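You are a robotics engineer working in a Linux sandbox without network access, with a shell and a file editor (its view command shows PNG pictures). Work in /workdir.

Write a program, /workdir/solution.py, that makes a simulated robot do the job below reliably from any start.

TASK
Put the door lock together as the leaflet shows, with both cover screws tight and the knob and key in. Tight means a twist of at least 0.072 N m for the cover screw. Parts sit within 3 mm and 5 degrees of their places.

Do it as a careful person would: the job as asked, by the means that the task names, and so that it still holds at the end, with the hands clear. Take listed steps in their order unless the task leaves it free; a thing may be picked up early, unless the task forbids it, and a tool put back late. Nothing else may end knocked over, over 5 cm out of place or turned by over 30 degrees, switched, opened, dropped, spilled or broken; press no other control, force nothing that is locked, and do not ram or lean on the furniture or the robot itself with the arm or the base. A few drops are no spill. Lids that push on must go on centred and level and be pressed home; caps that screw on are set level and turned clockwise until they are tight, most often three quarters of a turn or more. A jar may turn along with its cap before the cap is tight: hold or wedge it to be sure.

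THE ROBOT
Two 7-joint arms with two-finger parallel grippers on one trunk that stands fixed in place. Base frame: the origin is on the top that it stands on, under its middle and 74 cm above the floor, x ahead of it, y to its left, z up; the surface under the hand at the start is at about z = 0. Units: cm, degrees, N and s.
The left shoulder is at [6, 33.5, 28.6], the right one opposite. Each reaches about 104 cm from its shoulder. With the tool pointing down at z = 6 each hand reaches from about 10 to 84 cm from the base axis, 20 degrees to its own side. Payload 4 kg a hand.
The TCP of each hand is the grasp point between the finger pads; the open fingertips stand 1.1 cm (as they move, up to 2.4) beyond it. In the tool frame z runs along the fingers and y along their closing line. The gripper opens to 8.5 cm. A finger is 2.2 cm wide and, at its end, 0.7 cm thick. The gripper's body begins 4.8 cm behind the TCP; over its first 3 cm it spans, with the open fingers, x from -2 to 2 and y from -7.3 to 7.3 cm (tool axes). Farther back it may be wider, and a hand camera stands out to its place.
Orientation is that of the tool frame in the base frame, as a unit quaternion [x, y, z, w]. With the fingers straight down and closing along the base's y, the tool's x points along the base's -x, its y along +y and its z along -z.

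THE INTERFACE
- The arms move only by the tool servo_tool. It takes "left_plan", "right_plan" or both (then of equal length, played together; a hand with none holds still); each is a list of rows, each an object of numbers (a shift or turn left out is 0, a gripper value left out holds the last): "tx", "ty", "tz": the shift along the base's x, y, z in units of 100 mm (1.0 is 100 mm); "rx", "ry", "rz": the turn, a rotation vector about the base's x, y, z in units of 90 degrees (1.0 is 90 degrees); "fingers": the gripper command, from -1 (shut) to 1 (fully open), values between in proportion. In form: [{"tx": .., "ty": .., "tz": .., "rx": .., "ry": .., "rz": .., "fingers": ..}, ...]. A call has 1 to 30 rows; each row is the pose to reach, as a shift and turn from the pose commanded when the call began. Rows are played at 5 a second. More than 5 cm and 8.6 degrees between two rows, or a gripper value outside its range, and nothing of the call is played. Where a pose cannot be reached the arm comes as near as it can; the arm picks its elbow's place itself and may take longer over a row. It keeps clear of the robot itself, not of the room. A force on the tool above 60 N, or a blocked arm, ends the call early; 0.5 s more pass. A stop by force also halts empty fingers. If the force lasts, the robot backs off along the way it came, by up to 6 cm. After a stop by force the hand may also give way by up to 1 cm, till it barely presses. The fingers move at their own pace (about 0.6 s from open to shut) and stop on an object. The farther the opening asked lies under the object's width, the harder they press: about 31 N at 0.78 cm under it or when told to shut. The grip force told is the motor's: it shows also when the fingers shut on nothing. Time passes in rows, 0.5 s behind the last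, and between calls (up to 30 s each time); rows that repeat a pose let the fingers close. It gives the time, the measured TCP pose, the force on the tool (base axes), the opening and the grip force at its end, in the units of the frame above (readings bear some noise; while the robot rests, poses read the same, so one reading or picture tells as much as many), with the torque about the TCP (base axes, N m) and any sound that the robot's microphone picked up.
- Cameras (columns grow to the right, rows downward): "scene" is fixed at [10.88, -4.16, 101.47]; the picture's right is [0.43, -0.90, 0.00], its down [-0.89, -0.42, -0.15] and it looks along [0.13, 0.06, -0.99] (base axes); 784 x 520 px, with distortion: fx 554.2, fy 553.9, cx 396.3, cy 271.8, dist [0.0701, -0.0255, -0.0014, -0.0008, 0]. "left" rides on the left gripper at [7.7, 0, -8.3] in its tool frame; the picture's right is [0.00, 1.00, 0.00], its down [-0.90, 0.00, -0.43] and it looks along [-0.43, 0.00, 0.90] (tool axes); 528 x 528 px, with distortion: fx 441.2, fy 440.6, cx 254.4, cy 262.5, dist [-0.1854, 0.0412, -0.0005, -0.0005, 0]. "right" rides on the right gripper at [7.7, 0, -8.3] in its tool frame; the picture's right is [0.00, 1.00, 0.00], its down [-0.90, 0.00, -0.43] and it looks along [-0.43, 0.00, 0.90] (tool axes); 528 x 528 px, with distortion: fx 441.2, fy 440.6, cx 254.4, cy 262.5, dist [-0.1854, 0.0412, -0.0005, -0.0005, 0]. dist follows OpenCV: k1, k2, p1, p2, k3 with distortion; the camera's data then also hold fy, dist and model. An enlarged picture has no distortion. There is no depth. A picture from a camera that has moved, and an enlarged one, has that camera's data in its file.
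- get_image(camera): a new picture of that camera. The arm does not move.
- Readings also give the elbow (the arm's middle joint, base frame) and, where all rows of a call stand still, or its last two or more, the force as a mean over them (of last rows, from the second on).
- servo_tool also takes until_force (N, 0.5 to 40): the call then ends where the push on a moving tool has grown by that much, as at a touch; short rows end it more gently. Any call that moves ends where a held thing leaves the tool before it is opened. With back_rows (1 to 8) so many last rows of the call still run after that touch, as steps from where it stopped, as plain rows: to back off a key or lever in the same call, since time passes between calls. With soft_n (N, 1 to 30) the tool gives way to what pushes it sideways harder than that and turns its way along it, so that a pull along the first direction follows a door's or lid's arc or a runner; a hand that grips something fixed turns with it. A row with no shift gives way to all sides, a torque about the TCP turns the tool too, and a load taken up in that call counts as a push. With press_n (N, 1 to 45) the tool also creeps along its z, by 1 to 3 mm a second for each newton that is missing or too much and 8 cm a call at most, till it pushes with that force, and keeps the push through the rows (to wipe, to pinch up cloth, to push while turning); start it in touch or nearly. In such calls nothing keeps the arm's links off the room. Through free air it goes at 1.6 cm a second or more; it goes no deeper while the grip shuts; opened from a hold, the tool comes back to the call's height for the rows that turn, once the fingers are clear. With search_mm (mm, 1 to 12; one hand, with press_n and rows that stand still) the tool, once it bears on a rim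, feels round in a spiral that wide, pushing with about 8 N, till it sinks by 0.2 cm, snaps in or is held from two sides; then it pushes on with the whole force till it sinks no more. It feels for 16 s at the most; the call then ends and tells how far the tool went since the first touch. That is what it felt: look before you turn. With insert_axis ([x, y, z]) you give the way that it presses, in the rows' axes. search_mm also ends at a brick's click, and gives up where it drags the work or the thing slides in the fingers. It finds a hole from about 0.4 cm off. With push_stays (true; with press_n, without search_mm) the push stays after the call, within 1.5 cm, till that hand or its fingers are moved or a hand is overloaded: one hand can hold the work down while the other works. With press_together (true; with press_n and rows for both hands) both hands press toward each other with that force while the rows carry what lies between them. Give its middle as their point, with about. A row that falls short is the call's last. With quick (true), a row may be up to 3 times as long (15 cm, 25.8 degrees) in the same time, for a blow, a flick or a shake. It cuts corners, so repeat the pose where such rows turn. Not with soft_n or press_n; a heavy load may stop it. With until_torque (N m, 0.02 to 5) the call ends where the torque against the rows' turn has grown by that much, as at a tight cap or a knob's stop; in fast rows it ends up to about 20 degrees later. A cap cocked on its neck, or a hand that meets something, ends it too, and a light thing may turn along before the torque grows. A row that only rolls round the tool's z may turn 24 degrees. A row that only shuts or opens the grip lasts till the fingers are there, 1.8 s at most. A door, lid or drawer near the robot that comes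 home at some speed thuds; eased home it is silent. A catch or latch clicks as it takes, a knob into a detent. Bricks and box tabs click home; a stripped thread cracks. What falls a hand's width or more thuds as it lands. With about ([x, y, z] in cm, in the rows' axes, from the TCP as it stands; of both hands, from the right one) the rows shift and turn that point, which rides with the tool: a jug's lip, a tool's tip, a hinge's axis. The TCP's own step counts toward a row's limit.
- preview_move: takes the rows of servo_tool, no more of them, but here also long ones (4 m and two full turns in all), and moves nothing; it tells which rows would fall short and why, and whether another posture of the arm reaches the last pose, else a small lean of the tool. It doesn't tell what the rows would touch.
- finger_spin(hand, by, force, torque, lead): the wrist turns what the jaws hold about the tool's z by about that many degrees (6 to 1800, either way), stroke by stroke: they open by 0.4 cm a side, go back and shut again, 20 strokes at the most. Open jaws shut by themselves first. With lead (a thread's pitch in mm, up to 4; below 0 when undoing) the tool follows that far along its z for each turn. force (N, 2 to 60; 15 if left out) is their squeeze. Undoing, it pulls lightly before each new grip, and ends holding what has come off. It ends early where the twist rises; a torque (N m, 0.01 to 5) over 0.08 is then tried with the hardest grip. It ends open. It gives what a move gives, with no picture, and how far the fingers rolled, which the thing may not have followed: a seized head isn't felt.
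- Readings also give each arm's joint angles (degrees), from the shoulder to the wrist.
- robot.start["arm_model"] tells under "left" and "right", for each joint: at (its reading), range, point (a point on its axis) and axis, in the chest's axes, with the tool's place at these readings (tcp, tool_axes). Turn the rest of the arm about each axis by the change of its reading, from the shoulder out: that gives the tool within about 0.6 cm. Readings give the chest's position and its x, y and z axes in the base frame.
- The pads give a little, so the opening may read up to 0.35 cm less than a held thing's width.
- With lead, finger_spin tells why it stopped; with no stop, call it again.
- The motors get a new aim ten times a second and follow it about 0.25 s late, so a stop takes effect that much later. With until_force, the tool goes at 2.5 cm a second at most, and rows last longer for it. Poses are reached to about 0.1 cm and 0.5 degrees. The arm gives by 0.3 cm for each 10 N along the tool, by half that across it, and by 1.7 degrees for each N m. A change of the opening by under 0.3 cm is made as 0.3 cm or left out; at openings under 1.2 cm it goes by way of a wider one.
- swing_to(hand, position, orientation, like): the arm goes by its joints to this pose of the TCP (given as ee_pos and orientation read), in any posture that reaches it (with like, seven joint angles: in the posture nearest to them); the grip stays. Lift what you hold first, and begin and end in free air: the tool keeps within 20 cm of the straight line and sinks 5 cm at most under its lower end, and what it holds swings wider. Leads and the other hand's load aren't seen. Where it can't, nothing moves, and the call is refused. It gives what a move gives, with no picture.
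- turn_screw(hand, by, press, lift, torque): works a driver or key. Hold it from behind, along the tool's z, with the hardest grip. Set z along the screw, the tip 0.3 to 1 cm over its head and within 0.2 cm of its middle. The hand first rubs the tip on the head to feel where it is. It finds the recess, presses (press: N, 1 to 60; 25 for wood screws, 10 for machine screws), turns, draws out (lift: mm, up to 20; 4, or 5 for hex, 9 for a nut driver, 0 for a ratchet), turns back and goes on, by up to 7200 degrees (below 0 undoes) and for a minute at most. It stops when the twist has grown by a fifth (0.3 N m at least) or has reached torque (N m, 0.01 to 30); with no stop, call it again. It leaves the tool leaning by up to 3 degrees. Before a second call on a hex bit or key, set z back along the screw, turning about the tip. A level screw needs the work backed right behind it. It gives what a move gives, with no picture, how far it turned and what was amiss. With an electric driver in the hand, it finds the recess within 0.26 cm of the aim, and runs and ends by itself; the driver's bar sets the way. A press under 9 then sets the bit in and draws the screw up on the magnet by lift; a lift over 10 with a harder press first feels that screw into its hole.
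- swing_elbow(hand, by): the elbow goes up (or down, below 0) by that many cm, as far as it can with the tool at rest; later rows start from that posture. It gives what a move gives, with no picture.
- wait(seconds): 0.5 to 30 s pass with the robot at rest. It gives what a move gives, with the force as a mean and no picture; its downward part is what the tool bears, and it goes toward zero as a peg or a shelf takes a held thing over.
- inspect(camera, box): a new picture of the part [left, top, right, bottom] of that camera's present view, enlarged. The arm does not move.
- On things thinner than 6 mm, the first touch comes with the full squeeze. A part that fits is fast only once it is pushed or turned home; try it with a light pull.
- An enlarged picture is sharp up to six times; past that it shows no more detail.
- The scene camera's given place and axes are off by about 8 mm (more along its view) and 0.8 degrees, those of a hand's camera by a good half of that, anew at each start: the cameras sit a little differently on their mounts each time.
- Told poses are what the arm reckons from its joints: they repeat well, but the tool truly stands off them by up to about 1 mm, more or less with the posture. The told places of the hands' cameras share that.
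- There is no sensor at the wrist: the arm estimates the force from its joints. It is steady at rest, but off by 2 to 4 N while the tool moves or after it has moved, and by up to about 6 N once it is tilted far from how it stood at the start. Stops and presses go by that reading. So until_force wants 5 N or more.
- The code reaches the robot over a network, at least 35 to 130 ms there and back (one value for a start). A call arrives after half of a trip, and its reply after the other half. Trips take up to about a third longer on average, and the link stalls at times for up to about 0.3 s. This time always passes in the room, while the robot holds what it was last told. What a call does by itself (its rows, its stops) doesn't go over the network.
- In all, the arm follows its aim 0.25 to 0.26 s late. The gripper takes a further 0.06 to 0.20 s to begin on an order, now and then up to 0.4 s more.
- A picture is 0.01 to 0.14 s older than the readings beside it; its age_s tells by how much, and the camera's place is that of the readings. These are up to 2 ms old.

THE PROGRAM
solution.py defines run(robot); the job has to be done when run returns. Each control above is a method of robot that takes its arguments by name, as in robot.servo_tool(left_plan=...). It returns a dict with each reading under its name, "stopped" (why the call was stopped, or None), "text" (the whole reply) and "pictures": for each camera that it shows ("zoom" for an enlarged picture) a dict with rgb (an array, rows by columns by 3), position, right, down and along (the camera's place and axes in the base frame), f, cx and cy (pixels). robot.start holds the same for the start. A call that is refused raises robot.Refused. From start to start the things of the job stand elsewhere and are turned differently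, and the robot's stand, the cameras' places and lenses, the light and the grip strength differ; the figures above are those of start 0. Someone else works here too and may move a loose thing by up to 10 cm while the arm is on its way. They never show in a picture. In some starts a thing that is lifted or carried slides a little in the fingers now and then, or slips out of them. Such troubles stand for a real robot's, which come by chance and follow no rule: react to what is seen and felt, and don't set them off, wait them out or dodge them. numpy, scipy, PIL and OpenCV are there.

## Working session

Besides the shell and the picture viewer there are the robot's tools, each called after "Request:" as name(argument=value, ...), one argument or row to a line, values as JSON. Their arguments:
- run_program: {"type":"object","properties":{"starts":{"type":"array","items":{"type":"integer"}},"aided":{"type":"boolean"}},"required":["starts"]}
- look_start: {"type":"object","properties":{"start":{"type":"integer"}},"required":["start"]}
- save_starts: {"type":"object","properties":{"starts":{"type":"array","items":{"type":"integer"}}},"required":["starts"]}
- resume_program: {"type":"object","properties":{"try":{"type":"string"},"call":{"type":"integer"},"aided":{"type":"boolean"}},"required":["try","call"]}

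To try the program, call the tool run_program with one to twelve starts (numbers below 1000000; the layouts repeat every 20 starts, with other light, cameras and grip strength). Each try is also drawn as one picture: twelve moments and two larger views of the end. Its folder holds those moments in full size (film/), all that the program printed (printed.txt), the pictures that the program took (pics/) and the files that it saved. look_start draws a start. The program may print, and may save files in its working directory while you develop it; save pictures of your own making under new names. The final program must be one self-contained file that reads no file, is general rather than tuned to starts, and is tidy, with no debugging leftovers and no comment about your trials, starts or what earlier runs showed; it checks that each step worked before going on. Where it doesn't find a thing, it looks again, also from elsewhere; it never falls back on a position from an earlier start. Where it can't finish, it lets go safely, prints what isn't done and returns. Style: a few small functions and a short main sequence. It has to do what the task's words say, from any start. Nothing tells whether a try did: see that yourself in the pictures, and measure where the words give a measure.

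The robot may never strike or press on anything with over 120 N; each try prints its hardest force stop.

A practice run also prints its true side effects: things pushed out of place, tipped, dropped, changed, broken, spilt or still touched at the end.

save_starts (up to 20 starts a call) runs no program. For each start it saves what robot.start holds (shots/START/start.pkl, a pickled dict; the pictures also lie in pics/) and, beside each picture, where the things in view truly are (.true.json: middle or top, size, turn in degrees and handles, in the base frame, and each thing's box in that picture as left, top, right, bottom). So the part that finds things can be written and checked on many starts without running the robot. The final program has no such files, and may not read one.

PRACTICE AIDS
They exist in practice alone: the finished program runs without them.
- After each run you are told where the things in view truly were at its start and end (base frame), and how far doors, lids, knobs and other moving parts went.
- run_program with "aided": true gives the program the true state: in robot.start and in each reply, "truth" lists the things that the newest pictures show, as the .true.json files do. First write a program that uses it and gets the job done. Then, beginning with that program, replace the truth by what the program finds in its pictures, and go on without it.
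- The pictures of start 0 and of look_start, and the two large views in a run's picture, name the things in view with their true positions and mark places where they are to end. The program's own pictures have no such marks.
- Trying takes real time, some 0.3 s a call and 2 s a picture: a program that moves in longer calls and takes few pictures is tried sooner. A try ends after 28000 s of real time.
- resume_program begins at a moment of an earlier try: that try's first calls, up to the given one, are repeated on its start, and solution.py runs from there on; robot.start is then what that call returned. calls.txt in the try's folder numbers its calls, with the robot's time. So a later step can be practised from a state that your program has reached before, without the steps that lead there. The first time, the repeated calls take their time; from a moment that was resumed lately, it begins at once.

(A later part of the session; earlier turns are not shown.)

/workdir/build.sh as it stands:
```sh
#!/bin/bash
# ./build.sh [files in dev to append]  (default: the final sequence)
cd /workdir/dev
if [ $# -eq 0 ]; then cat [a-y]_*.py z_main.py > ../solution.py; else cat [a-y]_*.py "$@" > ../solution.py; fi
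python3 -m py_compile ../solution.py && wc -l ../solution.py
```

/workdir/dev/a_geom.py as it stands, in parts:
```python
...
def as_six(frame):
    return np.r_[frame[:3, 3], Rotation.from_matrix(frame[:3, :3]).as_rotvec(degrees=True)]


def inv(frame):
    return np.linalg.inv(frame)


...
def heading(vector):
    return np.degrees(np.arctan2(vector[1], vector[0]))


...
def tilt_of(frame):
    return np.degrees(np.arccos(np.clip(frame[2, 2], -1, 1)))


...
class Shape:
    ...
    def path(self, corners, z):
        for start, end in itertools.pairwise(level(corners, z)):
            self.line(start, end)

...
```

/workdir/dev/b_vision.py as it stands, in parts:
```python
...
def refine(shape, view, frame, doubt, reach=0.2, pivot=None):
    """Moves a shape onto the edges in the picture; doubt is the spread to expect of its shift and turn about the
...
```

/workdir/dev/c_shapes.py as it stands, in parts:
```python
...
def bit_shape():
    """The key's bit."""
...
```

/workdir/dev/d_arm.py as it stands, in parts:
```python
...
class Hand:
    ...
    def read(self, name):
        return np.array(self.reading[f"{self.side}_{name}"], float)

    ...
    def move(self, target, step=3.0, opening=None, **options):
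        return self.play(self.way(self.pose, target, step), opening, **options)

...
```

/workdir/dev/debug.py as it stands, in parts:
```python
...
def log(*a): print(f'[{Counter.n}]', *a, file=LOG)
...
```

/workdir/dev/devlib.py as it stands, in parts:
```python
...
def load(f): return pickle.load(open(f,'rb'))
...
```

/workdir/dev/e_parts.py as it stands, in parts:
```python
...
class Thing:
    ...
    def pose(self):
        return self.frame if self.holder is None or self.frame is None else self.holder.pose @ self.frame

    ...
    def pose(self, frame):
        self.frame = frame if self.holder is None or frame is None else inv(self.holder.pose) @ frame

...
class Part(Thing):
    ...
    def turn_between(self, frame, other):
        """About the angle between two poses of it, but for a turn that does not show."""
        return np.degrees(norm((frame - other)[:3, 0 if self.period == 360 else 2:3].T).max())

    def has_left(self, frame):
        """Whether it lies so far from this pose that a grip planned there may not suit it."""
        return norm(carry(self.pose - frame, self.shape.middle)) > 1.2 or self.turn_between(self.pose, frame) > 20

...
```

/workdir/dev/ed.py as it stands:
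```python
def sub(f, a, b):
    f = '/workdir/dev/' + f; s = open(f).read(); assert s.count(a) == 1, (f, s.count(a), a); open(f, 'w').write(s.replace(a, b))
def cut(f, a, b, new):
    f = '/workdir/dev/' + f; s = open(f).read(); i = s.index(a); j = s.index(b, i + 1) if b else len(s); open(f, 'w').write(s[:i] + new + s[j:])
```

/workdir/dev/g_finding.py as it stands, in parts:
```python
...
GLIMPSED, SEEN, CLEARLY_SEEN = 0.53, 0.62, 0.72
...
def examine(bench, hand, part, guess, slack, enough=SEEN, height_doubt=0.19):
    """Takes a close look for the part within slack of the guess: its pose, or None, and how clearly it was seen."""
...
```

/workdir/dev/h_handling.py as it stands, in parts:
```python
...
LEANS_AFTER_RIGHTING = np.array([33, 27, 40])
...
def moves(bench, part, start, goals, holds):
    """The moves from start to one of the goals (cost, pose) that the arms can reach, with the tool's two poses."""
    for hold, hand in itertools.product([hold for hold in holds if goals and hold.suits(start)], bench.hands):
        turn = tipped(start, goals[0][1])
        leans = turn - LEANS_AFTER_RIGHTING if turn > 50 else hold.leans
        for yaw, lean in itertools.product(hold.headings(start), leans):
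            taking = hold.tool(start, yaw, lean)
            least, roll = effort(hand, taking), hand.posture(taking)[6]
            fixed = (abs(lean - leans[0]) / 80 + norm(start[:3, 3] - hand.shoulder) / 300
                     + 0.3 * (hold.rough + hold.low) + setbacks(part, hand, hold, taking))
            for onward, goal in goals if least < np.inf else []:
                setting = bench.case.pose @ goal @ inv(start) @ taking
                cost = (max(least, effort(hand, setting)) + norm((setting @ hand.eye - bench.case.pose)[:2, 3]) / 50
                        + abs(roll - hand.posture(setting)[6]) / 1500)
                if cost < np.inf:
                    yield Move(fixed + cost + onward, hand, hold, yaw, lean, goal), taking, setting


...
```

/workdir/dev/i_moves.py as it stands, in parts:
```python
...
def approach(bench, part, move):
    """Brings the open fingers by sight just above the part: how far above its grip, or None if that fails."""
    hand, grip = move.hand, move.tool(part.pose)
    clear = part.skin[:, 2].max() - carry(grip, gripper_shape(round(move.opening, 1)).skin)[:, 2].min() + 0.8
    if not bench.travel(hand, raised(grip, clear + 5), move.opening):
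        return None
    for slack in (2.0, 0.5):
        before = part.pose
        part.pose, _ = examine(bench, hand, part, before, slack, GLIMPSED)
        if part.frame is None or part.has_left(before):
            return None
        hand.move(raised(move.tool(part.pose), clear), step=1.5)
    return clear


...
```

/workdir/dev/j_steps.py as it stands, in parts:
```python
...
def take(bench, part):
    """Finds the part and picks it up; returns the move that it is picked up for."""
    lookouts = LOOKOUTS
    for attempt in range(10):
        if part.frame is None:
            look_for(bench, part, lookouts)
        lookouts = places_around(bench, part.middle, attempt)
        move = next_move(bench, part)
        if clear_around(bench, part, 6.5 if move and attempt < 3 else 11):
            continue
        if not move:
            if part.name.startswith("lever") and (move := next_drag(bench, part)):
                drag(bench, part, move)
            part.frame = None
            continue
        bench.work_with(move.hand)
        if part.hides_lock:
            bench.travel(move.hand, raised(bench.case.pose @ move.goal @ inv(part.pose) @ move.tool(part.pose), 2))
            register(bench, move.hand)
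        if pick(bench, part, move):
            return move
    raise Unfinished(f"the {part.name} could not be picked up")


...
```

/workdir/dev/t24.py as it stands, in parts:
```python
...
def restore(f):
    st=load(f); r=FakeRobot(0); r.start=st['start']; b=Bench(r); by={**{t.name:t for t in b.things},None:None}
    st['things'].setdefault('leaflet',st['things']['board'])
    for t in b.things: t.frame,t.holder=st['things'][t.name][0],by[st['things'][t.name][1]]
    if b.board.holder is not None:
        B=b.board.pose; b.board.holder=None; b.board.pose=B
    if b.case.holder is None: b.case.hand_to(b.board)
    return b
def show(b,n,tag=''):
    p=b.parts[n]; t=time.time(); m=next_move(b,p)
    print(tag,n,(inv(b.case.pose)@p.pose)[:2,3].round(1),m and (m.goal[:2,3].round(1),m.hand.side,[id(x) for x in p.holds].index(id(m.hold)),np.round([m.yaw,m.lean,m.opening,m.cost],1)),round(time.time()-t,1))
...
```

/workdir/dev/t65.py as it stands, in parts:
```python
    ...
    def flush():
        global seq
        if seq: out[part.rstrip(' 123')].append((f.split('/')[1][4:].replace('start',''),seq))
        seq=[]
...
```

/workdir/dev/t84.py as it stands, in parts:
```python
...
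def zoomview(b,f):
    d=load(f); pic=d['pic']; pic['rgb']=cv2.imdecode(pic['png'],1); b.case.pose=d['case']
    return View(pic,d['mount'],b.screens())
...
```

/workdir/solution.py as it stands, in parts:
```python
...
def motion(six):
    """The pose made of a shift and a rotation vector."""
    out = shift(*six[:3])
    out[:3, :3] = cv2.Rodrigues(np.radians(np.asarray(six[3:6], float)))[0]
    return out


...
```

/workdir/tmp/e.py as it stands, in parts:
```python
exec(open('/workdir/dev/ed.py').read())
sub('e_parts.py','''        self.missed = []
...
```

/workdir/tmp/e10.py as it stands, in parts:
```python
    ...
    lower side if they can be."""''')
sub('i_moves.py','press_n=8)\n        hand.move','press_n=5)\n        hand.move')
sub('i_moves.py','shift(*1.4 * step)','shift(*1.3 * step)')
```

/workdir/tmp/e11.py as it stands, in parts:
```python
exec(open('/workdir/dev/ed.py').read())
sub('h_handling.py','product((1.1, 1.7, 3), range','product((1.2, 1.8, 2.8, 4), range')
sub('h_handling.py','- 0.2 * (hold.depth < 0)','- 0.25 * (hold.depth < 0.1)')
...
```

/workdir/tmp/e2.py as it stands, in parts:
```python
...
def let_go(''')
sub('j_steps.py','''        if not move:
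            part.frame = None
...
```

```bash
cd /workdir; cat > /tmp/e4.py <<'E'
exec(open('/workdir/dev/ed.py').read())
sub('i_moves.py','''    """Brings the open fingers by sight just above the part: how far above its grip, or None if that fails."""
''','''    """Brings the open fingers by sight just above the part: how far above its grip, or None if that fails.
    For a rough hold from the side it does not matter how the part is rolled about its axis."""
''')
sub('i_moves.py','''        if part.frame is None or part.has_left(before):
            return None
''','''        if part.frame is not None and move.hold.rough and move.hold.axis == 2:
            part.pose = part.pose @ pose(yaw=heading((inv(part.pose) @ before)[:, 0]))
        if part.frame is None or part.has_left(before):
            return None
''')
sub('h_handling.py','''        leans = turn - LEANS_AFTER_RIGHTING if turn > 50 else hold.leans
''','''        leans = hold.leans if turn <= 50 else turn - LEANS_AFTER_RIGHTING if hold.rough <= 2 else []
''')
sub('j_steps.py','''    for attempt in range(10):
        if part.frame is None:''','''    for attempt in range(12):
        if part.frame is None:''')
E
cd dev && python3 /tmp/e4.py; cd ..; ./build.sh; cat > dev/t86.py <<'E'
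exec(open('/workdir/dev/t84.py').read().split("if __name__=='__main__':\n    run,state")[0])
def again(run,state,name,files,known=False):
    b=restore(f'runs/{run}/state_{state}.pkl'); p=b.parts[name]
    for f in files:
        d=load(f); guess=[x for x in d['fits'] if x[0]==name][0][1]
        b.board.pose=d['case']@inv(b.case.frame); p.pose=guess if known else None
        v=zoomview(b,f); b.look=lambda *a,**k: v; t=time.time(); F,s=examine(b,None,p,guess,0.5,GLIMPSED)
        bit='' if F is None or name!='key' else [round(refine(bit_shape(),v,x,(0.1,0.1,0.1,3,3,3),0.2)[1],2) for x in (F,F@pose(yaw=180))]
        print(run,os.path.basename(f),None if F is None else (as_six(inv(b.case.pose)@F).round(1),round(tilt_of(F)),round(s,2),'flip' if p.turn_between(F,guess)>90 else ''),bit,round(time.time()-t,1),flush=True)
again('062_start104','tightening','knob',[f'runs/062_start104/fits/{n}_ex0.pkl' for n in (586,595,598,602,1279)])
again('062_start106','knob','key',[f'runs/062_start106/fits/{n}_ex0.pkl' for n in (891,979,753)])
for s in (90,92,94,96,100):
    run=f'061_start{s}'; ns=[l.split()[0][1:-1] for l in open(f'runs/{run}/log.txt') if 'examine key' in l][-3:]
    again(run,'knob','key',[f'runs/{run}/fits/{int(n):03d}_ex0.pkl' for n in ns],True)
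E
timeout 120 python3 dev/t86.py
```

```text
2066 ../solution.py
062_start104 586_ex0.pkl None  1.7
062_start104 595_ex0.pkl (array([  2.7,  18.8,   7.2, 112.9, 122.8,  21.3]), 161, np.float64(0.86), '')  0.8
062_start104 598_ex0.pkl (array([  2.7,  18.8,   7. , -22.6, 158.7,  -0.5]), 160, np.float64(0.87), '')  0.9
062_start104 602_ex0.pkl (array([   4.4,   19. ,    7.8, -141.2, -111.6,   -0.1]), 180, np.float64(0.54), '')  1.9
062_start104 1279_ex0.pkl (array([   2.6,   18.8,    7.7, -169.9,   24.7,  -31.8]), 158, np.float64(0.85), '')  1.0
062_start106 891_ex0.pkl (array([ 11.5,   3.9,   0.7,  88.8, -35.9, -33.6]), 94, np.float64(0.61), 'flip') [np.float64(0.75), np.float64(0.01)] 0.6
062_start106 979_ex0.pkl (array([ 11.3,   4. ,   0.6,  76.4, -25.4, -36.8]), 79, np.float64(0.78), '') [np.float64(0.73), np.float64(0.11)] 2.5
062_start106 753_ex0.pkl (array([ 11.3,   3.9,   0.6,  74.7, -26.3, -36.6]), 78, np.float64(0.76), 'flip') [np.float64(0.57), np.float64(0.04)] 2.8
061_start90 462_ex0.pkl (array([13.6,  4.3,  0.2,  0. , -0. ,  0.2]), 0, np.float64(0.95), '') [0.0, 0.0] 0.1
061_start90 464_ex0.pkl (array([13.5,  4.3,  0.2, -0. , -0. ,  2.3]), 0, np.float64(0.93), '') [0.0, 0.0] 0.1
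061_start90 482_ex0.pkl (array([ 0.3,  1.8,  0.1,  0. ,  0. , -1.6]), 0, np.float64(0.95), '') [0.0, 0.0] 0.1
061_start92 624_ex0.pkl (array([13.6,  4.2,  0.2,  0.1, -0.1,  0.7]), 0, np.float64(0.9), '') [0.0, 0.0] 0.1
061_start92 626_ex0.pkl (array([13.6,  4.2,  0.2,  0.1, -0.1,  0.5]), 0, np.float64(0.9), '') [0.0, 0.0] 0.1
061_start92 648_ex0.pkl (array([ 0.3,  1.8,  0.1, -0. ,  0. , -2.7]), 0, np.float64(0.87), '') [0.0, 0.0] 0.1
061_start94 631_ex0.pkl (array([13.6,  4.2,  0.2, -0. ,  0. ,  0.3]), 0, np.float64(0.89), '') [0.0, 0.0] 0.1
061_start94 649_ex0.pkl (array([ 0.3,  1.8,  0.1, -0. ,  0. ,  0.7]), 0, np.float64(0.95), '') [0.0, 0.0] 0.1
061_start94 655_ex0.pkl (array([ 0.4,  1.8,  0. , -0. ,  0. , -0.2]), 0, np.float64(0.75), '') [0.0, 0.0] 0.1
061_start96 434_ex0.pkl (array([13.6,  4.3,  0.2, -0.1, -0.1,  1.2]), 0, np.float64(0.9), '') [0.0, 0.0] 0.1
061_start96 436_ex0.pkl (array([13.6,  4.3,  0.2, -0.1, -0.1,  2.3]), 0, np.float64(0.85), '') [0.0, 0.0] 0.1
061_start96 454_ex0.pkl (array([ 0.3,  1.8,  0.1, -0. ,  0. ,  1.4]), 0, np.float64(0.98), '') [0.0, 0.0] 0.1
061_start100 450_ex0.pkl (array([13.7,  4.2,  0.2, -0. , -0. ,  1.9]), 0, np.float64(0.96), '') [0.0, 0.0] 0.1
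061_start100 452_ex0.pkl (array([13.7,  4.2,  0.2, -0.1, -0. ,  0.1]), 0, np.float64(0.9), '') [0.0, 0.0] 0.1
061_start100 470_ex0.pkl (array([ 0.4,  1.8,  0.1, -0. ,  0. , -1.2]), 0, np.float64(0.98), '') [0.0, 0.0] 0.1
```

```bash
cd /workdir; cat > dev/t85.py <<'E'
exec(open('/workdir/dev/t24.py').read().split("if __name__=='__main__':\n    b=restore")[0])
for run,state,name,six in [('062_start104','tightening','knob',(2.7,18.8,7.2,112.9,122.8,21.3)),('062_start106','knob','key',(11.3,4,0.6,76.4,-25.4,-36.8)),('062_start103','lever3','follower',(0.46,24.17,0.93,88.7,18,18))]:
    b=restore(f'runs/{run}/state_{state}.pkl'); b.parts[name].pose=b.case.pose@motion(six); show(b,name,run); sys.stdout.flush()
E
timeout 60 python3 dev/t85.py; awk 'length>120' solution.py | wc -l; python3 -m pyflakes solution.py 2>/dev/null | head; tail -3 solution.py
```

```text
062_start104 knob [ 2.7 18.8] (array([-0.7, 16.7]), 'right', 2, array([364.6,  58.6,   1.4,   5.9])) 20.1
062_start106 key [11.3  4. ] (array([ 4.4, 16.7]), 'left', 3, array([48.5,  0. ,  2.2,  3.7])) 1.8
062_start103 follower [ 0.5 24.2] (array([-6., 14.]), 'right', 1, array([-67. ,  57. ,   3.4,   3.7])) 6.5
0
    except (Unfinished, Dropped, robot.Refused) as trouble:
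        print(f"Stopped: {trouble}. Not done: {', '.join(name for name, _ in steps)}.")
    withdraw(bench)
```

Request:
run_program(
  starts=[111,112,113,114,115,116,117,118,119,120,121],
)

```text
start 111: the program ran to its end; ended at 728 s after 465 calls; force stops 0; side effects: none; picture: runs/066_start111/film.png
truly, at the start (base frame, cm): dead bolt middle [22.6, 19.3, 1.9], turned -160.0 degrees; lock lever middle [26.0, 31.2, 2.0], turned -90.0 degrees; lock lever middle [32.2, 31.2, 2.0], turned -90.0 degrees; lock lever middle [38.4, 31.2, 2.0], turned -90.0 degrees; latch follower middle [47.2, 35.7, 2.2], turned 37.0 degrees; spring latch middle [44.3, 22.8, 1.9], turned -157.0 degrees; lock cover middle [28.0, -21.0, 2.9], turned -90.0 degrees; door knob middle [47.5, -6.0, 5.1], turned -90.0 degrees; door key middle [47.7, 2.5, 4.8], turned -90.0 degrees; cover screw middle [51.5, -11.3, 1.3], turned -62.0 degrees; cover screw middle [35.3, 10.2, 1.3], turned -52.0 degrees; electric cross screwdriver middle [46.9, -26.5, 16.9], turned -90.0 degrees; way bar (green end pushed in: it drives in; red: o middle [46.4, -26.5, 11.8], slid to 0.5 (shut -0.5, open 0.5); lock case middle [34.0, -1.5, 2.5], turned -90.0 degrees; lock work board middle [36.5, -1.5, 2.3], turned -90.0 degrees; electric cross screwdriver shaft middle [47.0, -26.5, 6.5], turned to -0.0 degrees (shut 0.0, open 360.0)
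truly, at the end (base frame, cm): dead bolt middle [31.6, 2.7, 2.3], turned -90.0 degrees; latch follower middle [36.4, -4.2, 2.3], turned -90.0 degrees; spring latch middle [36.4, 0.9, 2.3], turned -90.0 degrees; lock cover middle [34.1, -1.4, 4.0], turned -90.0 degrees; door knob middle [47.5, -6.0, 5.1], turned -90.0 degrees; door key middle [47.7, 2.5, 4.8], turned -90.0 degrees; cover screw middle [31.0, -7.3, 3.3], turned 157.0 degrees; cover screw middle [34.0, 3.0, 3.3], turned 157.0 degrees; orange gym shorts middle [49.5, -59.1, 4.1], its own corners (two of the hem, then the upper outer ends) [[53.2, -61.3, 0.6], [52.4, -53.1, 0.6], [52.0, -51.6, 3.2], [60.6, -60.2, 1.9]], the middle of its top edge [50.9, -52.1, 7.6], 17% lying open; washing tub middle [48.5, -57.5, 5.0], turned -90.0 degrees; cross screwdriver middle [34.0, -36.5, 2.5], turned 0.0 degrees
truly, parts that move: way bar (green end pushed in: it drives in; red: o slides from -5 (shut) to 5 (open) mm: 5 at the start, 5 to 5 on the way, 5 at the end; electric cross screwdriver shaft turns from 0 (shut) to 360 (open) degrees: -0 at the start, -0 to 0.3 on the way, 0.3 at the end
Stopped: the screw 2 was not found. Not done: screw 2, tightening, knob, key.

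start 112: the program ran to its end; ended at 840 s after 531 calls; force stops 0; side effects: none; picture: runs/066_start112/film.png
truly, at the start (base frame, cm): dead bolt middle [20.5, 9.0, 1.9], turned 161.0 degrees; lock lever middle [26.0, 16.2, 2.0], turned -90.0 degrees; lock lever middle [32.2, 16.2, 2.0], turned -90.0 degrees; lock lever middle [38.4, 16.2, 2.0], turned -90.0 degrees; latch follower middle [50.5, 5.0, 2.2], turned -179.0 degrees; spring latch middle [50.2, 15.7, 1.9], turned -110.0 degrees; lock cover middle [28.0, -36.0, 2.9], turned -90.0 degrees; door knob middle [46.4, -27.7, 4.8], turned -14.0 degrees; door key middle [47.7, -12.5, 4.8], turned -90.0 degrees; cover screw middle [43.0, -3.8, 1.3], turned 38.0 degrees; cover screw middle [50.4, -33.8, 1.3], turned 13.0 degrees; electric cross screwdriver middle [46.9, -41.5, 16.9], turned -90.0 degrees; way bar (green end pushed in: it drives in; red: o middle [46.4, -41.5, 11.8], slid to 0.5 (shut -0.5, open 0.5); electric cross screwdriver shaft middle [47.0, -41.5, 6.5], turned to -0.0 degrees (shut 0.0, open 360.0); tool block middle [47.0, -41.5, 4.5], turned -90.0 degrees; lock leaflet middle [63.7, -16.5, 13.3], turned -90.0 degrees
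truly, at the end (base frame, cm): dead bolt middle [31.7, -12.4, 2.3], turned -91.0 degrees; lock lever middle [31.7, -14.8, 2.6], turned -91.0 degrees; lock lever middle [31.7, -14.8, 2.3], turned -91.0 degrees; lock lever middle [31.7, -14.8, 2.0], turned -91.0 degrees; latch follower middle [36.3, -19.3, 2.3], turned -90.0 degrees; spring latch middle [36.5, -14.1, 2.3], turned -91.0 degrees; lock cover middle [34.1, -16.5, 4.0], turned -91.0 degrees; door knob middle [36.4, -19.2, 5.2], turned 0.0 degrees; door key middle [34.4, -14.6, 4.7], turned -91.0 degrees; cover screw middle [34.1, -12.0, 2.8], turned -173.0 degrees; cover screw middle [30.9, -22.2, 2.8], turned -54.0 degrees; cross screwdriver middle [34.0, -51.5, 2.5], turned 0.0 degrees; electric cross screwdriver middle [46.7, -41.6, 16.9], turned -90.0 degrees; way bar (green end pushed in: it drives in; red: o middle [46.3, -41.6, 11.8], slid to 0.5 (shut -0.5, open 0.5); washing tub middle [48.5, -72.5, 5.0], turned -90.0 degrees; orange gym shorts middle [49.5, -74.1, 4.1], its own corners (two of the hem, then the upper outer ends) [[53.2, -76.3, 0.6], [52.4, -68.1, 0.6], [52.0, -66.6, 3.2], [60.6, -75.2, 1.9]], the middle of its top edge [50.9, -67.1, 7.6], 17% lying open
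truly, parts that move: way bar (green end pushed in: it drives in; red: o slides from -5 (shut) to 5 (open) mm: 5 at the start, 5 to 5 on the way, 5 at the end; electric cross screwdriver shaft turns from 0 (shut) to 360 (open) degrees: -0 at the start, -4651.7 to 0.1 on the way, -4651.7 at the end
The lock is put together.

start 113: the program ran to its end; ended at 712 s after 441 calls; force stops 0; side effects: none; picture: runs/066_start113/film.png
truly, at the start (base frame, cm): dead bolt middle [14.1, 11.6, 1.3], turned -92.0 degrees; lock lever middle [21.0, 31.2, 2.0], turned -90.0 degrees; lock lever middle [27.2, 31.2, 2.0], turned -90.0 degrees; lock lever middle [33.4, 31.2, 2.0], turned -90.0 degrees; latch follower middle [28.9, 21.9, 2.2], turned 171.0 degrees; spring latch middle [27.8, 37.1, 1.9], turned 179.0 degrees; lock cover middle [23.0, -21.0, 2.9], turned -90.0 degrees; door knob middle [40.9, -10.3, 4.8], turned -47.0 degrees; door key middle [42.7, 2.5, 4.8], turned -90.0 degrees; cover screw middle [36.1, -25.3, 1.3], turned 79.0 degrees; cover screw middle [44.1, -19.2, 1.3], turned -9.0 degrees; electric cross screwdriver middle [41.9, -26.5, 16.9], turned -90.0 degrees; way bar (green end pushed in: it drives in; red: o middle [41.4, -26.5, 11.8], slid to 0.5 (shut -0.5, open 0.5); lock leaflet middle [59.0, -1.4, 13.3], turned -90.0 degrees; electric cross screwdriver shaft middle [42.0, -26.5, 6.5], turned to -0.0 degrees (shut 0.0, open 360.0); tool block middle [42.0, -26.5, 4.5], turned -90.0 degrees
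truly, at the end (base frame, cm): dead bolt middle [26.7, 2.6, 2.3], turned -91.0 degrees; lock lever middle [26.6, 0.1, 2.6], turned -91.0 degrees; spring latch middle [31.4, 0.7, 2.3], turned -91.0 degrees; lock cover middle [29.0, -1.5, 4.0], turned -91.0 degrees; door knob middle [31.4, -4.3, 5.2], turned -91.0 degrees; door key middle [29.3, 0.2, 4.7], turned -90.0 degrees; cover screw middle [29.1, 3.0, 2.8], turned 3.0 degrees; cover screw middle [25.9, -7.3, 2.8], turned 38.0 degrees; orange gym shorts middle [44.5, -59.1, 4.1], its own corners (two of the hem, then the upper outer ends) [[48.2, -61.3, 0.6], [47.4, -53.1, 0.6], [47.0, -51.6, 3.2], [55.6, -60.2, 1.9]], the middle of its top edge [45.9, -52.1, 7.6], 17% lying open; washing tub middle [43.5, -57.5, 5.0], turned -90.0 degrees; cross screwdriver middle [29.0, -36.5, 2.5], turned 0.0 degrees; electric cross screwdriver middle [41.7, -26.4, 16.9], turned -90.0 degrees
truly, parts that move: way bar (green end pushed in: it drives in; red: o slides from -5 (shut) to 5 (open) mm: 5 at the start, 5 to 5 on the way, 5 at the end; electric cross screwdriver shaft turns from 0 (shut) to 360 (open) degrees: -0 at the start, -4648.9 to -0 on the way, -4648.9 at the end
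The lock is put together.

start 114: the program ran to its end; ended at 893 s after 544 calls; force stops 0; side effects: none; picture: runs/066_start114/film.png
truly, at the start (base frame, cm): dead bolt middle [19.0, 1.3, 1.6], turned 66.0 degrees; lock lever middle [26.0, 16.2, 2.0], turned -90.0 degrees; lock lever middle [32.2, 16.2, 2.0], turned -90.0 degrees; lock lever middle [38.4, 16.2, 2.0], turned -90.0 degrees; latch follower middle [34.8, 7.3, 2.2], turned -46.0 degrees; spring latch middle [47.5, 3.5, 1.9], turned -90.0 degrees; lock cover middle [28.0, -36.0, 2.9], turned -90.0 degrees; door knob middle [46.7, -25.8, 4.8], turned 77.0 degrees; door key middle [47.7, -12.5, 4.8], turned -90.0 degrees; cover screw middle [51.6, -15.0, 1.3], turned 2.0 degrees; cover screw middle [53.2, -4.7, 0.3], turned 35.0 degrees; electric cross screwdriver middle [46.9, -41.5, 16.9], turned -90.0 degrees; way bar (green end pushed in: it drives in; red: o middle [46.4, -41.5, 11.8], slid to 0.5 (shut -0.5, open 0.5); tool block middle [47.0, -41.5, 4.5], turned -90.0 degrees; lock leaflet middle [64.3, -19.4, 13.3], turned -90.0 degrees; lock case middle [34.0, -16.5, 2.5], turned -90.0 degrees
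truly, at the end (base frame, cm): dead bolt middle [31.7, -12.4, 2.3], turned -91.0 degrees; lock lever middle [31.6, -14.8, 2.6], turned -91.0 degrees; latch follower middle [36.3, -19.3, 2.3], turned -92.0 degrees; spring latch middle [36.5, -14.2, 2.3], turned -91.0 degrees; lock cover middle [34.0, -16.5, 4.0], turned -92.0 degrees; door knob middle [36.3, -19.2, 5.1], turned 88.0 degrees; door key middle [34.4, -14.7, 4.7], turned -92.0 degrees; cover screw middle [30.9, -22.2, 2.8], turned 129.0 degrees; cover screw middle [34.1, -12.0, 2.8], turned 17.0 degrees; cross screwdriver middle [34.0, -51.5, 2.5], turned 0.0 degrees; electric cross screwdriver middle [46.7, -41.5, 16.9], turned -90.0 degrees; way bar (green end pushed in: it drives in; red: o middle [46.3, -41.5, 11.8], slid to 0.5 (shut -0.5, open 0.5); washing tub middle [48.5, -72.5, 5.0], turned -90.0 degrees; orange gym shorts middle [49.5, -74.1, 4.1], its own corners (two of the hem, then the upper outer ends) [[53.2, -76.3, 0.6], [52.4, -68.1, 0.6], [52.0, -66.6, 3.2], [60.6, -75.2, 1.9]], the middle of its top edge [50.9, -67.1, 7.6], 17% lying open; electric cross screwdriver shaft middle [46.9, -41.5, 6.5], turned to -4646.5 degrees (shut 0.0, open 360.0); tool block middle [46.9, -41.5, 4.5], turned -90.0 degrees
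truly, parts that move: way bar (green end pushed in: it drives in; red: o slides from -5 (shut) to 5 (open) mm: 5 at the start, 5 to 5 on the way, 5 at the end; electric cross screwdriver shaft turns from 0 (shut) to 360 (open) degrees: 0 at the start, -4646.5 to 0.1 on the way, -4646.5 at the end
The lock is put together.

start 115: the program ran to its end; ended at 776 s after 496 calls; force stops 0; side effects: none; picture: runs/066_start115/film.png
truly, at the start (base frame, cm): dead bolt middle [23.7, 14.0, 1.9], turned 13.0 degrees; lock lever middle [26.0, 26.2, 2.0], turned -90.0 degrees; lock lever middle [32.2, 26.2, 2.0], turned -90.0 degrees; lock lever middle [38.4, 26.2, 2.0], turned -90.0 degrees; latch follower middle [32.8, 33.8, 2.2], turned -109.0 degrees; spring latch middle [38.2, 15.2, 1.9], turned 88.0 degrees; lock cover middle [28.0, -26.0, 2.9], turned -90.0 degrees; door knob middle [49.5, -19.7, 4.8], turned -108.0 degrees; door key middle [47.7, -2.5, 4.8], turned -90.0 degrees; cover screw middle [36.3, -23.9, 1.3], turned 24.0 degrees; cover screw middle [36.6, 6.2, 1.3], turned 53.0 degrees; electric cross screwdriver middle [46.9, -31.5, 16.9], turned -90.0 degrees; lock case middle [34.0, -6.5, 2.5], turned -90.0 degrees; lock work board middle [36.5, -6.5, 2.3], turned -90.0 degrees; way bar (green end pushed in: it drives in; red: o middle [46.4, -31.5, 11.8], slid to 0.5 (shut -0.5, open 0.5); lock leaflet middle [63.7, -6.5, 13.3], turned -90.0 degrees
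truly, at the end (base frame, cm): dead bolt middle [31.7, -2.3, 2.3], turned -91.0 degrees; lock lever middle [31.6, -4.8, 2.6], turned -91.0 degrees; spring latch middle [36.5, -4.2, 2.3], turned -91.0 degrees; lock cover middle [34.0, -6.4, 4.0], turned -92.0 degrees; door knob middle [36.3, -9.1, 5.2], turned -92.0 degrees; door key middle [34.4, -4.7, 4.7], turned -92.0 degrees; cover screw middle [30.9, -12.2, 2.8], turned -123.0 degrees; cover screw middle [34.1, -2.0, 2.8], turned -15.0 degrees; orange gym shorts middle [49.5, -64.1, 4.1], its own corners (two of the hem, then the upper outer ends) [[53.2, -66.3, 0.6], [52.4, -58.1, 0.6], [52.0, -56.6, 3.2], [60.6, -65.2, 1.9]], the middle of its top edge [50.9, -57.1, 7.6], 17% lying open; washing tub middle [48.5, -62.5, 5.0], turned -90.0 degrees; cross screwdriver middle [34.0, -41.5, 2.5], turned 0.0 degrees; electric cross screwdriver middle [46.8, -31.5, 16.9], turned -90.0 degrees; way bar (green end pushed in: it drives in; red: o middle [46.4, -31.5, 11.8], slid to 0.5 (shut -0.5, open 0.5)
truly, parts that move: way bar (green end pushed in: it drives in; red: o slides from -5 (shut) to 5 (open) mm: 5 at the start, 5 to 5 on the way, 5 at the end; electric cross screwdriver shaft turns from 0 (shut) to 360 (open) degrees: -0 at the start, -4628.6 to -0 on the way, -4628.5 at the end
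The lock is put together.

start 116: the program ran to its end; ended at 1054 s after 713 calls; force stops 0; side effects: none; picture: runs/066_start116/film.png
truly, at the start (base frame, cm): dead bolt middle [18.6, 14.0, 1.9], turned 101.0 degrees; lock lever middle [21.0, 26.2, 2.0], turned -90.0 degrees; lock lever middle [27.2, 26.2, 2.0], turned -90.0 degrees; lock lever middle [33.4, 26.2, 2.0], turned -90.0 degrees; latch follower middle [35.1, 19.5, 2.2], turned 81.0 degrees; spring latch middle [35.0, 35.9, 1.6], turned -137.0 degrees; lock cover middle [23.0, -26.0, 2.9], turned -90.0 degrees; door knob middle [44.4, -20.6, 4.8], turned -23.0 degrees; door key middle [42.7, -2.5, 4.8], turned -90.0 degrees; cover screw middle [38.6, 0.5, 1.3], turned -63.0 degrees; cover screw middle [33.4, -32.6, 1.3], turned -116.0 degrees; electric cross screwdriver middle [41.9, -31.5, 16.9], turned -90.0 degrees; way bar (green end pushed in: it drives in; red: o middle [41.4, -31.5, 11.8], slid to 0.5 (shut -0.5, open 0.5); tool block middle [42.0, -31.5, 4.5], turned -90.0 degrees; lock leaflet middle [58.7, -6.5, 13.3], turned -90.0 degrees; lock work board middle [31.5, -6.5, 2.3], turned -90.0 degrees
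truly, at the end (base frame, cm): dead bolt middle [26.7, -2.4, 2.3], turned -91.0 degrees; lock lever middle [26.7, -4.8, 2.6], turned -91.0 degrees; latch follower middle [31.3, -9.3, 2.3], turned -91.0 degrees; spring latch middle [31.4, -4.3, 2.3], turned -91.0 degrees; lock cover middle [29.1, -6.4, 4.0], turned -92.0 degrees; door knob middle [31.3, -9.2, 5.1], turned -1.0 degrees; door key middle [29.4, -4.7, 4.7], turned -91.0 degrees; cover screw middle [29.1, -1.9, 2.8], turned 134.0 degrees; orange gym shorts middle [44.5, -64.1, 4.1], its own corners (two of the hem, then the upper outer ends) [[48.2, -66.3, 0.6], [47.4, -58.1, 0.6], [47.0, -56.6, 3.2], [55.6, -65.2, 1.9]], the middle of its top edge [45.9, -57.1, 7.6], 17% lying open; washing tub middle [43.5, -62.5, 5.0], turned -90.0 degrees; cross screwdriver middle [29.0, -41.5, 2.5], turned 0.0 degrees; electric cross screwdriver middle [41.8, -31.4, 16.9], turned -90.0 degrees; way bar (green end pushed in: it drives in; red: o middle [41.3, -31.4, 11.8], slid to 0.5 (shut -0.5, open 0.5)
truly, parts that move: way bar (green end pushed in: it drives in; red: o slides from -5 (shut) to 5 (open) mm: 5 at the start, 5 to 5 on the way, 5 at the end; electric cross screwdriver shaft turns from 0 (shut) to 360 (open) degrees: -0 at the start, -4615.3 to -0 on the way, -4615.3 at the end
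The lock is put together.

start 117: the program ran to its end; ended at 718 s after 462 calls; force stops 0; side effects: none; picture: runs/066_start117/film.png
truly, at the start (base frame, cm): dead bolt middle [25.9, 11.2, 1.9], turned 132.0 degrees; lock lever middle [26.0, 21.2, 2.0], turned -90.0 degrees; lock lever middle [32.2, 21.2, 2.0], turned -90.0 degrees; lock lever middle [38.4, 21.2, 2.0], turned -90.0 degrees; latch follower middle [42.8, 12.5, 2.2], turned 15.0 degrees; spring latch middle [49.5, 21.7, 1.9], turned 23.0 degrees; lock cover middle [28.0, -31.0, 2.9], turned -90.0 degrees; door knob middle [49.5, -21.3, 4.8], turned -121.0 degrees; door key middle [47.7, -7.5, 4.8], turned -90.0 degrees; cover screw middle [36.8, -38.2, 1.3], turned 179.0 degrees; cover screw middle [41.5, -19.9, 1.3], turned 98.0 degrees; electric cross screwdriver middle [46.9, -36.5, 16.9], turned -90.0 degrees; way bar (green end pushed in: it drives in; red: o middle [46.4, -36.5, 11.8], slid to 0.5 (shut -0.5, open 0.5); electric cross screwdriver shaft middle [47.0, -36.5, 6.5], turned to -0.0 degrees (shut 0.0, open 360.0); tool block middle [47.0, -36.5, 4.5], turned -90.0 degrees; lock leaflet middle [63.7, -11.5, 13.3], turned -90.0 degrees
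truly, at the end (base frame, cm): dead bolt middle [31.7, -7.4, 2.3], turned -91.0 degrees; lock lever middle [31.7, -9.8, 2.6], turned -91.0 degrees; lock lever middle [31.7, -9.8, 2.3], turned -91.0 degrees; lock lever middle [31.6, -9.8, 2.0], turned -91.0 degrees; latch follower middle [36.4, -14.3, 2.3], turned -92.0 degrees; spring latch middle [36.4, -9.2, 2.3], turned -91.0 degrees; lock cover middle [34.1, -11.5, 4.0], turned -92.0 degrees; door knob middle [36.4, -14.3, 5.1], turned -92.0 degrees; door key middle [34.4, -9.7, 4.7], turned -92.0 degrees; cover screw middle [30.9, -17.2, 2.8], turned -177.0 degrees; cover screw middle [34.1, -7.0, 2.8], turned 17.0 degrees; cross screwdriver middle [34.0, -46.5, 2.5], turned 0.0 degrees; washing tub middle [48.5, -67.5, 5.0], turned -90.0 degrees; orange gym shorts middle [49.5, -69.1, 4.1], its own corners (two of the hem, then the upper outer ends) [[53.2, -71.3, 0.6], [52.4, -63.1, 0.6], [52.0, -61.6, 3.2], [60.6, -70.2, 1.9]], the middle of its top edge [50.9, -62.1, 7.6], 17% lying open; electric cross screwdriver middle [46.8, -36.5, 16.9], turned -90.0 degrees; way bar (green end pushed in: it drives in; red: o middle [46.3, -36.5, 11.8], slid to 0.5 (shut -0.5, open 0.5)
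truly, parts that move: way bar (green end pushed in: it drives in; red: o slides from -5 (shut) to 5 (open) mm: 5 at the start, 5 to 5 on the way, 5 at the end; electric cross screwdriver shaft turns from 0 (shut) to 360 (open) degrees: -0 at the start, -4683.2 to 0.1 on the way, -4683.2 at the end
The lock is put together.

start 118: the program ran to its end; ended at 723 s after 449 calls; force stops 0; side effects: none; picture: runs/066_start118/film.png
truly, at the start (base frame, cm): dead bolt middle [21.7, 15.7, 1.9], turned 88.0 degrees; lock lever middle [26.0, 26.1, 2.0], turned -90.0 degrees; lock lever middle [32.2, 26.1, 2.0], turned -90.0 degrees; lock lever middle [38.4, 26.1, 2.0], turned -90.0 degrees; latch follower middle [33.0, 19.5, 2.2], turned -70.0 degrees; spring latch middle [36.9, 14.8, 1.9], turned 0.0 degrees; lock cover middle [28.0, -26.0, 2.9], turned -90.0 degrees; door knob middle [47.1, 5.6, 4.8], turned 152.0 degrees; door key middle [47.7, -2.5, 4.8], turned -90.0 degrees; cover screw middle [43.9, -1.5, 1.3], turned 18.0 degrees; cover screw middle [42.4, -14.9, 1.3], turned 122.0 degrees; electric cross screwdriver middle [46.9, -31.5, 16.9], turned -90.0 degrees; way bar (green end pushed in: it drives in; red: o middle [46.4, -31.5, 11.8], slid to 0.5 (shut -0.5, open 0.5); lock leaflet middle [63.7, -6.5, 13.3], turned -90.0 degrees; electric cross screwdriver shaft middle [47.0, -31.5, 6.5], turned to 0.0 degrees (shut 0.0, open 360.0); lock case middle [34.0, -6.5, 2.5], turned -90.0 degrees
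truly, at the end (base frame, cm): dead bolt middle [31.7, -2.3, 2.3], turned -91.0 degrees; lock lever middle [31.6, -4.8, 2.6], turned -91.0 degrees; spring latch middle [36.4, -4.3, 2.3], turned -92.0 degrees; lock cover middle [34.0, -6.5, 4.0], turned -91.0 degrees; door knob middle [36.3, -9.2, 5.2], turned 179.0 degrees; door key middle [34.2, -4.7, 4.7], turned -91.0 degrees; cover screw middle [30.9, -12.2, 2.8], turned -117.0 degrees; cover screw middle [34.1, -2.0, 2.8], turned 6.0 degrees; orange gym shorts middle [49.5, -64.1, 4.1], its own corners (two of the hem, then the upper outer ends) [[53.2, -66.3, 0.6], [52.4, -58.1, 0.6], [52.0, -56.6, 3.2], [60.6, -65.2, 1.9]], the middle of its top edge [50.9, -57.1, 7.6], 17% lying open; washing tub middle [48.5, -62.5, 5.0], turned -90.0 degrees; cross screwdriver middle [34.0, -41.5, 2.5], turned 0.0 degrees; electric cross screwdriver middle [46.8, -31.5, 16.9], turned -90.0 degrees; way bar (green end pushed in: it drives in; red: o middle [46.3, -31.5, 11.8], slid to 0.5 (shut -0.5, open 0.5)
truly, parts that move: way bar (green end pushed in: it drives in; red: o slides from -5 (shut) to 5 (open) mm: 5 at the start, 5 to 5 on the way, 5 at the end; electric cross screwdriver shaft turns from 0 (shut) to 360 (open) degrees: 0 at the start, -4623 to 0 on the way, -4623 at the end
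The lock is put together.

start 119: the program ran to its end; ended at 1063 s after 351 calls; force stops 0; side effects: none; picture: runs/066_start119/film.png
truly, at the start (base frame, cm): dead bolt middle [10.9, 8.4, 0.9], turned -103.0 degrees; lock lever middle [21.0, 31.2, 2.0], turned -90.0 degrees; lock lever middle [27.2, 31.2, 2.0], turned -90.0 degrees; lock lever middle [33.4, 31.2, 2.0], turned -90.0 degrees; latch follower middle [41.8, 31.9, 2.2], turned 12.0 degrees; spring latch middle [38.0, 18.4, 1.9], turned 94.0 degrees; lock cover middle [23.0, -21.0, 2.9], turned -90.0 degrees; door knob middle [40.5, -14.3, 4.8], turned 48.0 degrees; door key middle [42.7, 2.5, 4.8], turned -90.0 degrees; cover screw middle [46.8, -3.8, 1.3], turned 7.0 degrees; cover screw middle [31.6, 11.0, 1.3], turned -75.0 degrees; lock leaflet middle [58.7, -1.5, 13.3], turned -90.0 degrees; electric cross screwdriver middle [41.9, -26.5, 16.9], turned -90.0 degrees; way bar (green end pushed in: it drives in; red: o middle [41.4, -26.5, 11.8], slid to 0.5 (shut -0.5, open 0.5); tool block middle [42.0, -26.5, 4.5], turned -90.0 degrees; lock work board middle [31.5, -1.5, 2.3], turned -90.0 degrees
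truly, at the end (base frame, cm): dead bolt middle [26.7, 2.7, 2.3], turned -90.0 degrees; lock lever middle [21.0, 31.2, 2.0], turned -90.0 degrees; lock lever middle [27.2, 31.2, 2.0], turned -90.0 degrees; lock lever middle [24.9, 0.3, 1.8], turned -93.0 degrees; latch follower middle [41.8, 31.9, 2.2], turned 12.0 degrees; spring latch middle [38.0, 18.4, 1.9], turned 94.0 degrees; lock cover middle [23.0, -21.0, 2.9], turned -90.0 degrees; door knob middle [40.5, -14.3, 4.8], turned 48.0 degrees; door key middle [42.7, 2.5, 4.8], turned -90.0 degrees; cover screw middle [46.8, -3.7, 1.3], turned 61.0 degrees; cover screw middle [31.6, 11.0, 1.3], turned -75.0 degrees; orange gym shorts middle [44.5, -59.1, 4.1], its own corners (two of the hem, then the upper outer ends) [[48.2, -61.3, 0.6], [47.4, -53.1, 0.6], [47.0, -51.6, 3.2], [55.6, -60.2, 1.9]], the middle of its top edge [45.9, -52.1, 7.6], 17% lying open; washing tub middle [43.5, -57.5, 5.0], turned -90.0 degrees; cross screwdriver middle [29.0, -36.5, 2.5], turned 0.0 degrees; electric cross screwdriver middle [41.9, -26.5, 16.9], turned -90.0 degrees
truly, parts that move: way bar (green end pushed in: it drives in; red: o slides from -5 (shut) to 5 (open) mm: 5 at the start, 5 to 5 on the way, 5 at the end
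Stopped: the lever 1 could not be picked up. Not done: lever 1, lever 2, lever 3, follower, latch, cover, screw 1, screw 2, tightening, knob, key.

start 120: the program ran to its end; ended at 716 s after 436 calls; force stops 0; side effects: none; picture: runs/066_start120/film.png
truly, at the start (base frame, cm): dead bolt middle [18.0, 10.4, 1.5], turned 49.0 degrees; lock lever middle [26.0, 26.2, 2.0], turned -90.0 degrees; lock lever middle [32.2, 26.2, 2.0], turned -90.0 degrees; lock lever middle [38.4, 26.2, 2.0], turned -90.0 degrees; latch follower middle [42.3, 14.5, 2.2], turned -79.0 degrees; spring latch middle [47.5, 13.5, 1.9], turned -90.0 degrees; lock cover middle [28.0, -26.0, 2.9], turned -90.0 degrees; door knob middle [47.5, -11.0, 5.1], turned -90.0 degrees; door key middle [47.7, -2.5, 4.8], turned -90.0 degrees; cover screw middle [41.4, -15.6, 1.3], turned 35.0 degrees; cover screw middle [45.8, -21.2, 1.3], turned 51.0 degrees; electric cross screwdriver middle [46.9, -31.5, 16.9], turned -90.0 degrees; way bar (green end pushed in: it drives in; red: o middle [46.4, -31.5, 11.8], slid to 0.5 (shut -0.5, open 0.5); tool block middle [47.0, -31.5, 4.5], turned -90.0 degrees; lock leaflet middle [63.7, -6.5, 13.3], turned -90.0 degrees; lock work board middle [36.5, -6.5, 2.3], turned -90.0 degrees
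truly, at the end (base frame, cm): dead bolt middle [31.6, -2.4, 2.3], turned -91.0 degrees; lock lever middle [31.7, -4.8, 2.6], turned -91.0 degrees; spring latch middle [36.4, -4.2, 2.3], turned -91.0 degrees; lock cover middle [33.9, -6.4, 4.0], turned -91.0 degrees; door knob middle [36.3, -9.1, 5.2], turned -91.0 degrees; door key middle [34.3, -4.7, 4.7], turned -91.0 degrees; cover screw middle [34.1, -2.0, 2.8], turned 10.0 degrees; cover screw middle [30.9, -12.2, 2.8], turned -81.0 degrees; orange gym shorts middle [49.5, -64.1, 4.1], its own corners (two of the hem, then the upper outer ends) [[53.2, -66.3, 0.6], [52.4, -58.1, 0.6], [52.0, -56.6, 3.2], [60.6, -65.2, 1.9]], the middle of its top edge [50.9, -57.1, 7.6], 17% lying open; washing tub middle [48.5, -62.5, 5.0], turned -90.0 degrees; cross screwdriver middle [34.0, -41.5, 2.5], turned 0.0 degrees; electric cross screwdriver middle [46.9, -31.7, 16.9], turned -90.0 degrees; way bar (green end pushed in: it drives in; red: o middle [46.4, -31.6, 11.8], slid to 0.5 (shut -0.5, open 0.5)
truly, parts that move: way bar (green end pushed in: it drives in; red: o slides from -5 (shut) to 5 (open) mm: 5 at the start, 5 to 5 on the way, 5 at the end; electric cross screwdriver shaft turns from 0 (shut) to 360 (open) degrees: -0 at the start, -4669.4 to 0.2 on the way, -4669.4 at the end
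The lock is put together.

start 121: the program ran to its end; ended at 827 s after 462 calls; force stops 0; side effects: none; picture: runs/066_start121/film.png
truly, at the start (base frame, cm): dead bolt middle [10.8, 6.6, 1.3], turned -140.0 degrees; lock lever middle [21.0, 26.2, 2.0], turned -90.0 degrees; lock lever middle [27.2, 26.2, 2.0], turned -90.0 degrees; lock lever middle [33.4, 26.2, 2.0], turned -90.0 degrees; latch follower middle [39.1, 15.2, 2.2], turned -91.0 degrees; spring latch middle [42.4, 26.9, 1.9], turned 130.0 degrees; lock cover middle [23.0, -26.0, 2.9], turned -90.0 degrees; door knob middle [42.5, -11.0, 5.1], turned -90.0 degrees; door key middle [42.7, -2.5, 4.8], turned -90.0 degrees; cover screw middle [44.0, -20.7, 1.3], turned -30.0 degrees; cover screw middle [34.6, 5.0, 1.3], turned -85.0 degrees; electric cross screwdriver middle [41.9, -31.5, 16.9], turned -90.0 degrees; lock leaflet middle [58.7, -6.5, 13.3], turned -90.0 degrees; way bar (green end pushed in: it drives in; red: o middle [41.4, -31.5, 11.8], slid to 0.5 (shut -0.5, open 0.5); electric cross screwdriver shaft middle [42.0, -31.5, 6.5], turned to -0.0 degrees (shut 0.0, open 360.0); lock work board middle [31.5, -6.5, 2.3], turned -90.0 degrees
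truly, at the end (base frame, cm): dead bolt middle [26.7, -2.3, 2.3], turned -91.0 degrees; lock lever middle [26.7, -4.8, 2.6], turned -91.0 degrees; spring latch middle [31.4, -4.3, 2.3], turned -91.0 degrees; lock cover middle [28.9, -6.5, 4.0], turned -91.0 degrees; door knob middle [31.3, -9.2, 5.2], turned -91.0 degrees; door key middle [29.3, -4.7, 4.7], turned -90.0 degrees; cover screw middle [29.1, -2.0, 2.8], turned 123.0 degrees; orange gym shorts middle [44.5, -64.1, 4.1], its own corners (two of the hem, then the upper outer ends) [[48.2, -66.3, 0.6], [47.4, -58.1, 0.6], [47.0, -56.6, 3.2], [55.6, -65.2, 1.9]], the middle of its top edge [45.9, -57.1, 7.6], 17% lying open; washing tub middle [43.5, -62.5, 5.0], turned -90.0 degrees; cross screwdriver middle [29.0, -41.5, 2.5], turned 0.0 degrees; electric cross screwdriver middle [41.8, -31.4, 16.9], turned -90.0 degrees; way bar (green end pushed in: it drives in; red: o middle [41.3, -31.4, 11.8], slid to 0.5 (shut -0.5, open 0.5)
truly, parts that move: way bar (green end pushed in: it drives in; red: o slides from -5 (shut) to 5 (open) mm: 5 at the start, 5 to 5 on the way, 5 at the end; electric cross screwdriver shaft turns from 0 (shut) to 360 (open) degrees: -0 at the start, -4660.4 to -0 on the way, -4660.4 at the end
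The lock is put together.
```

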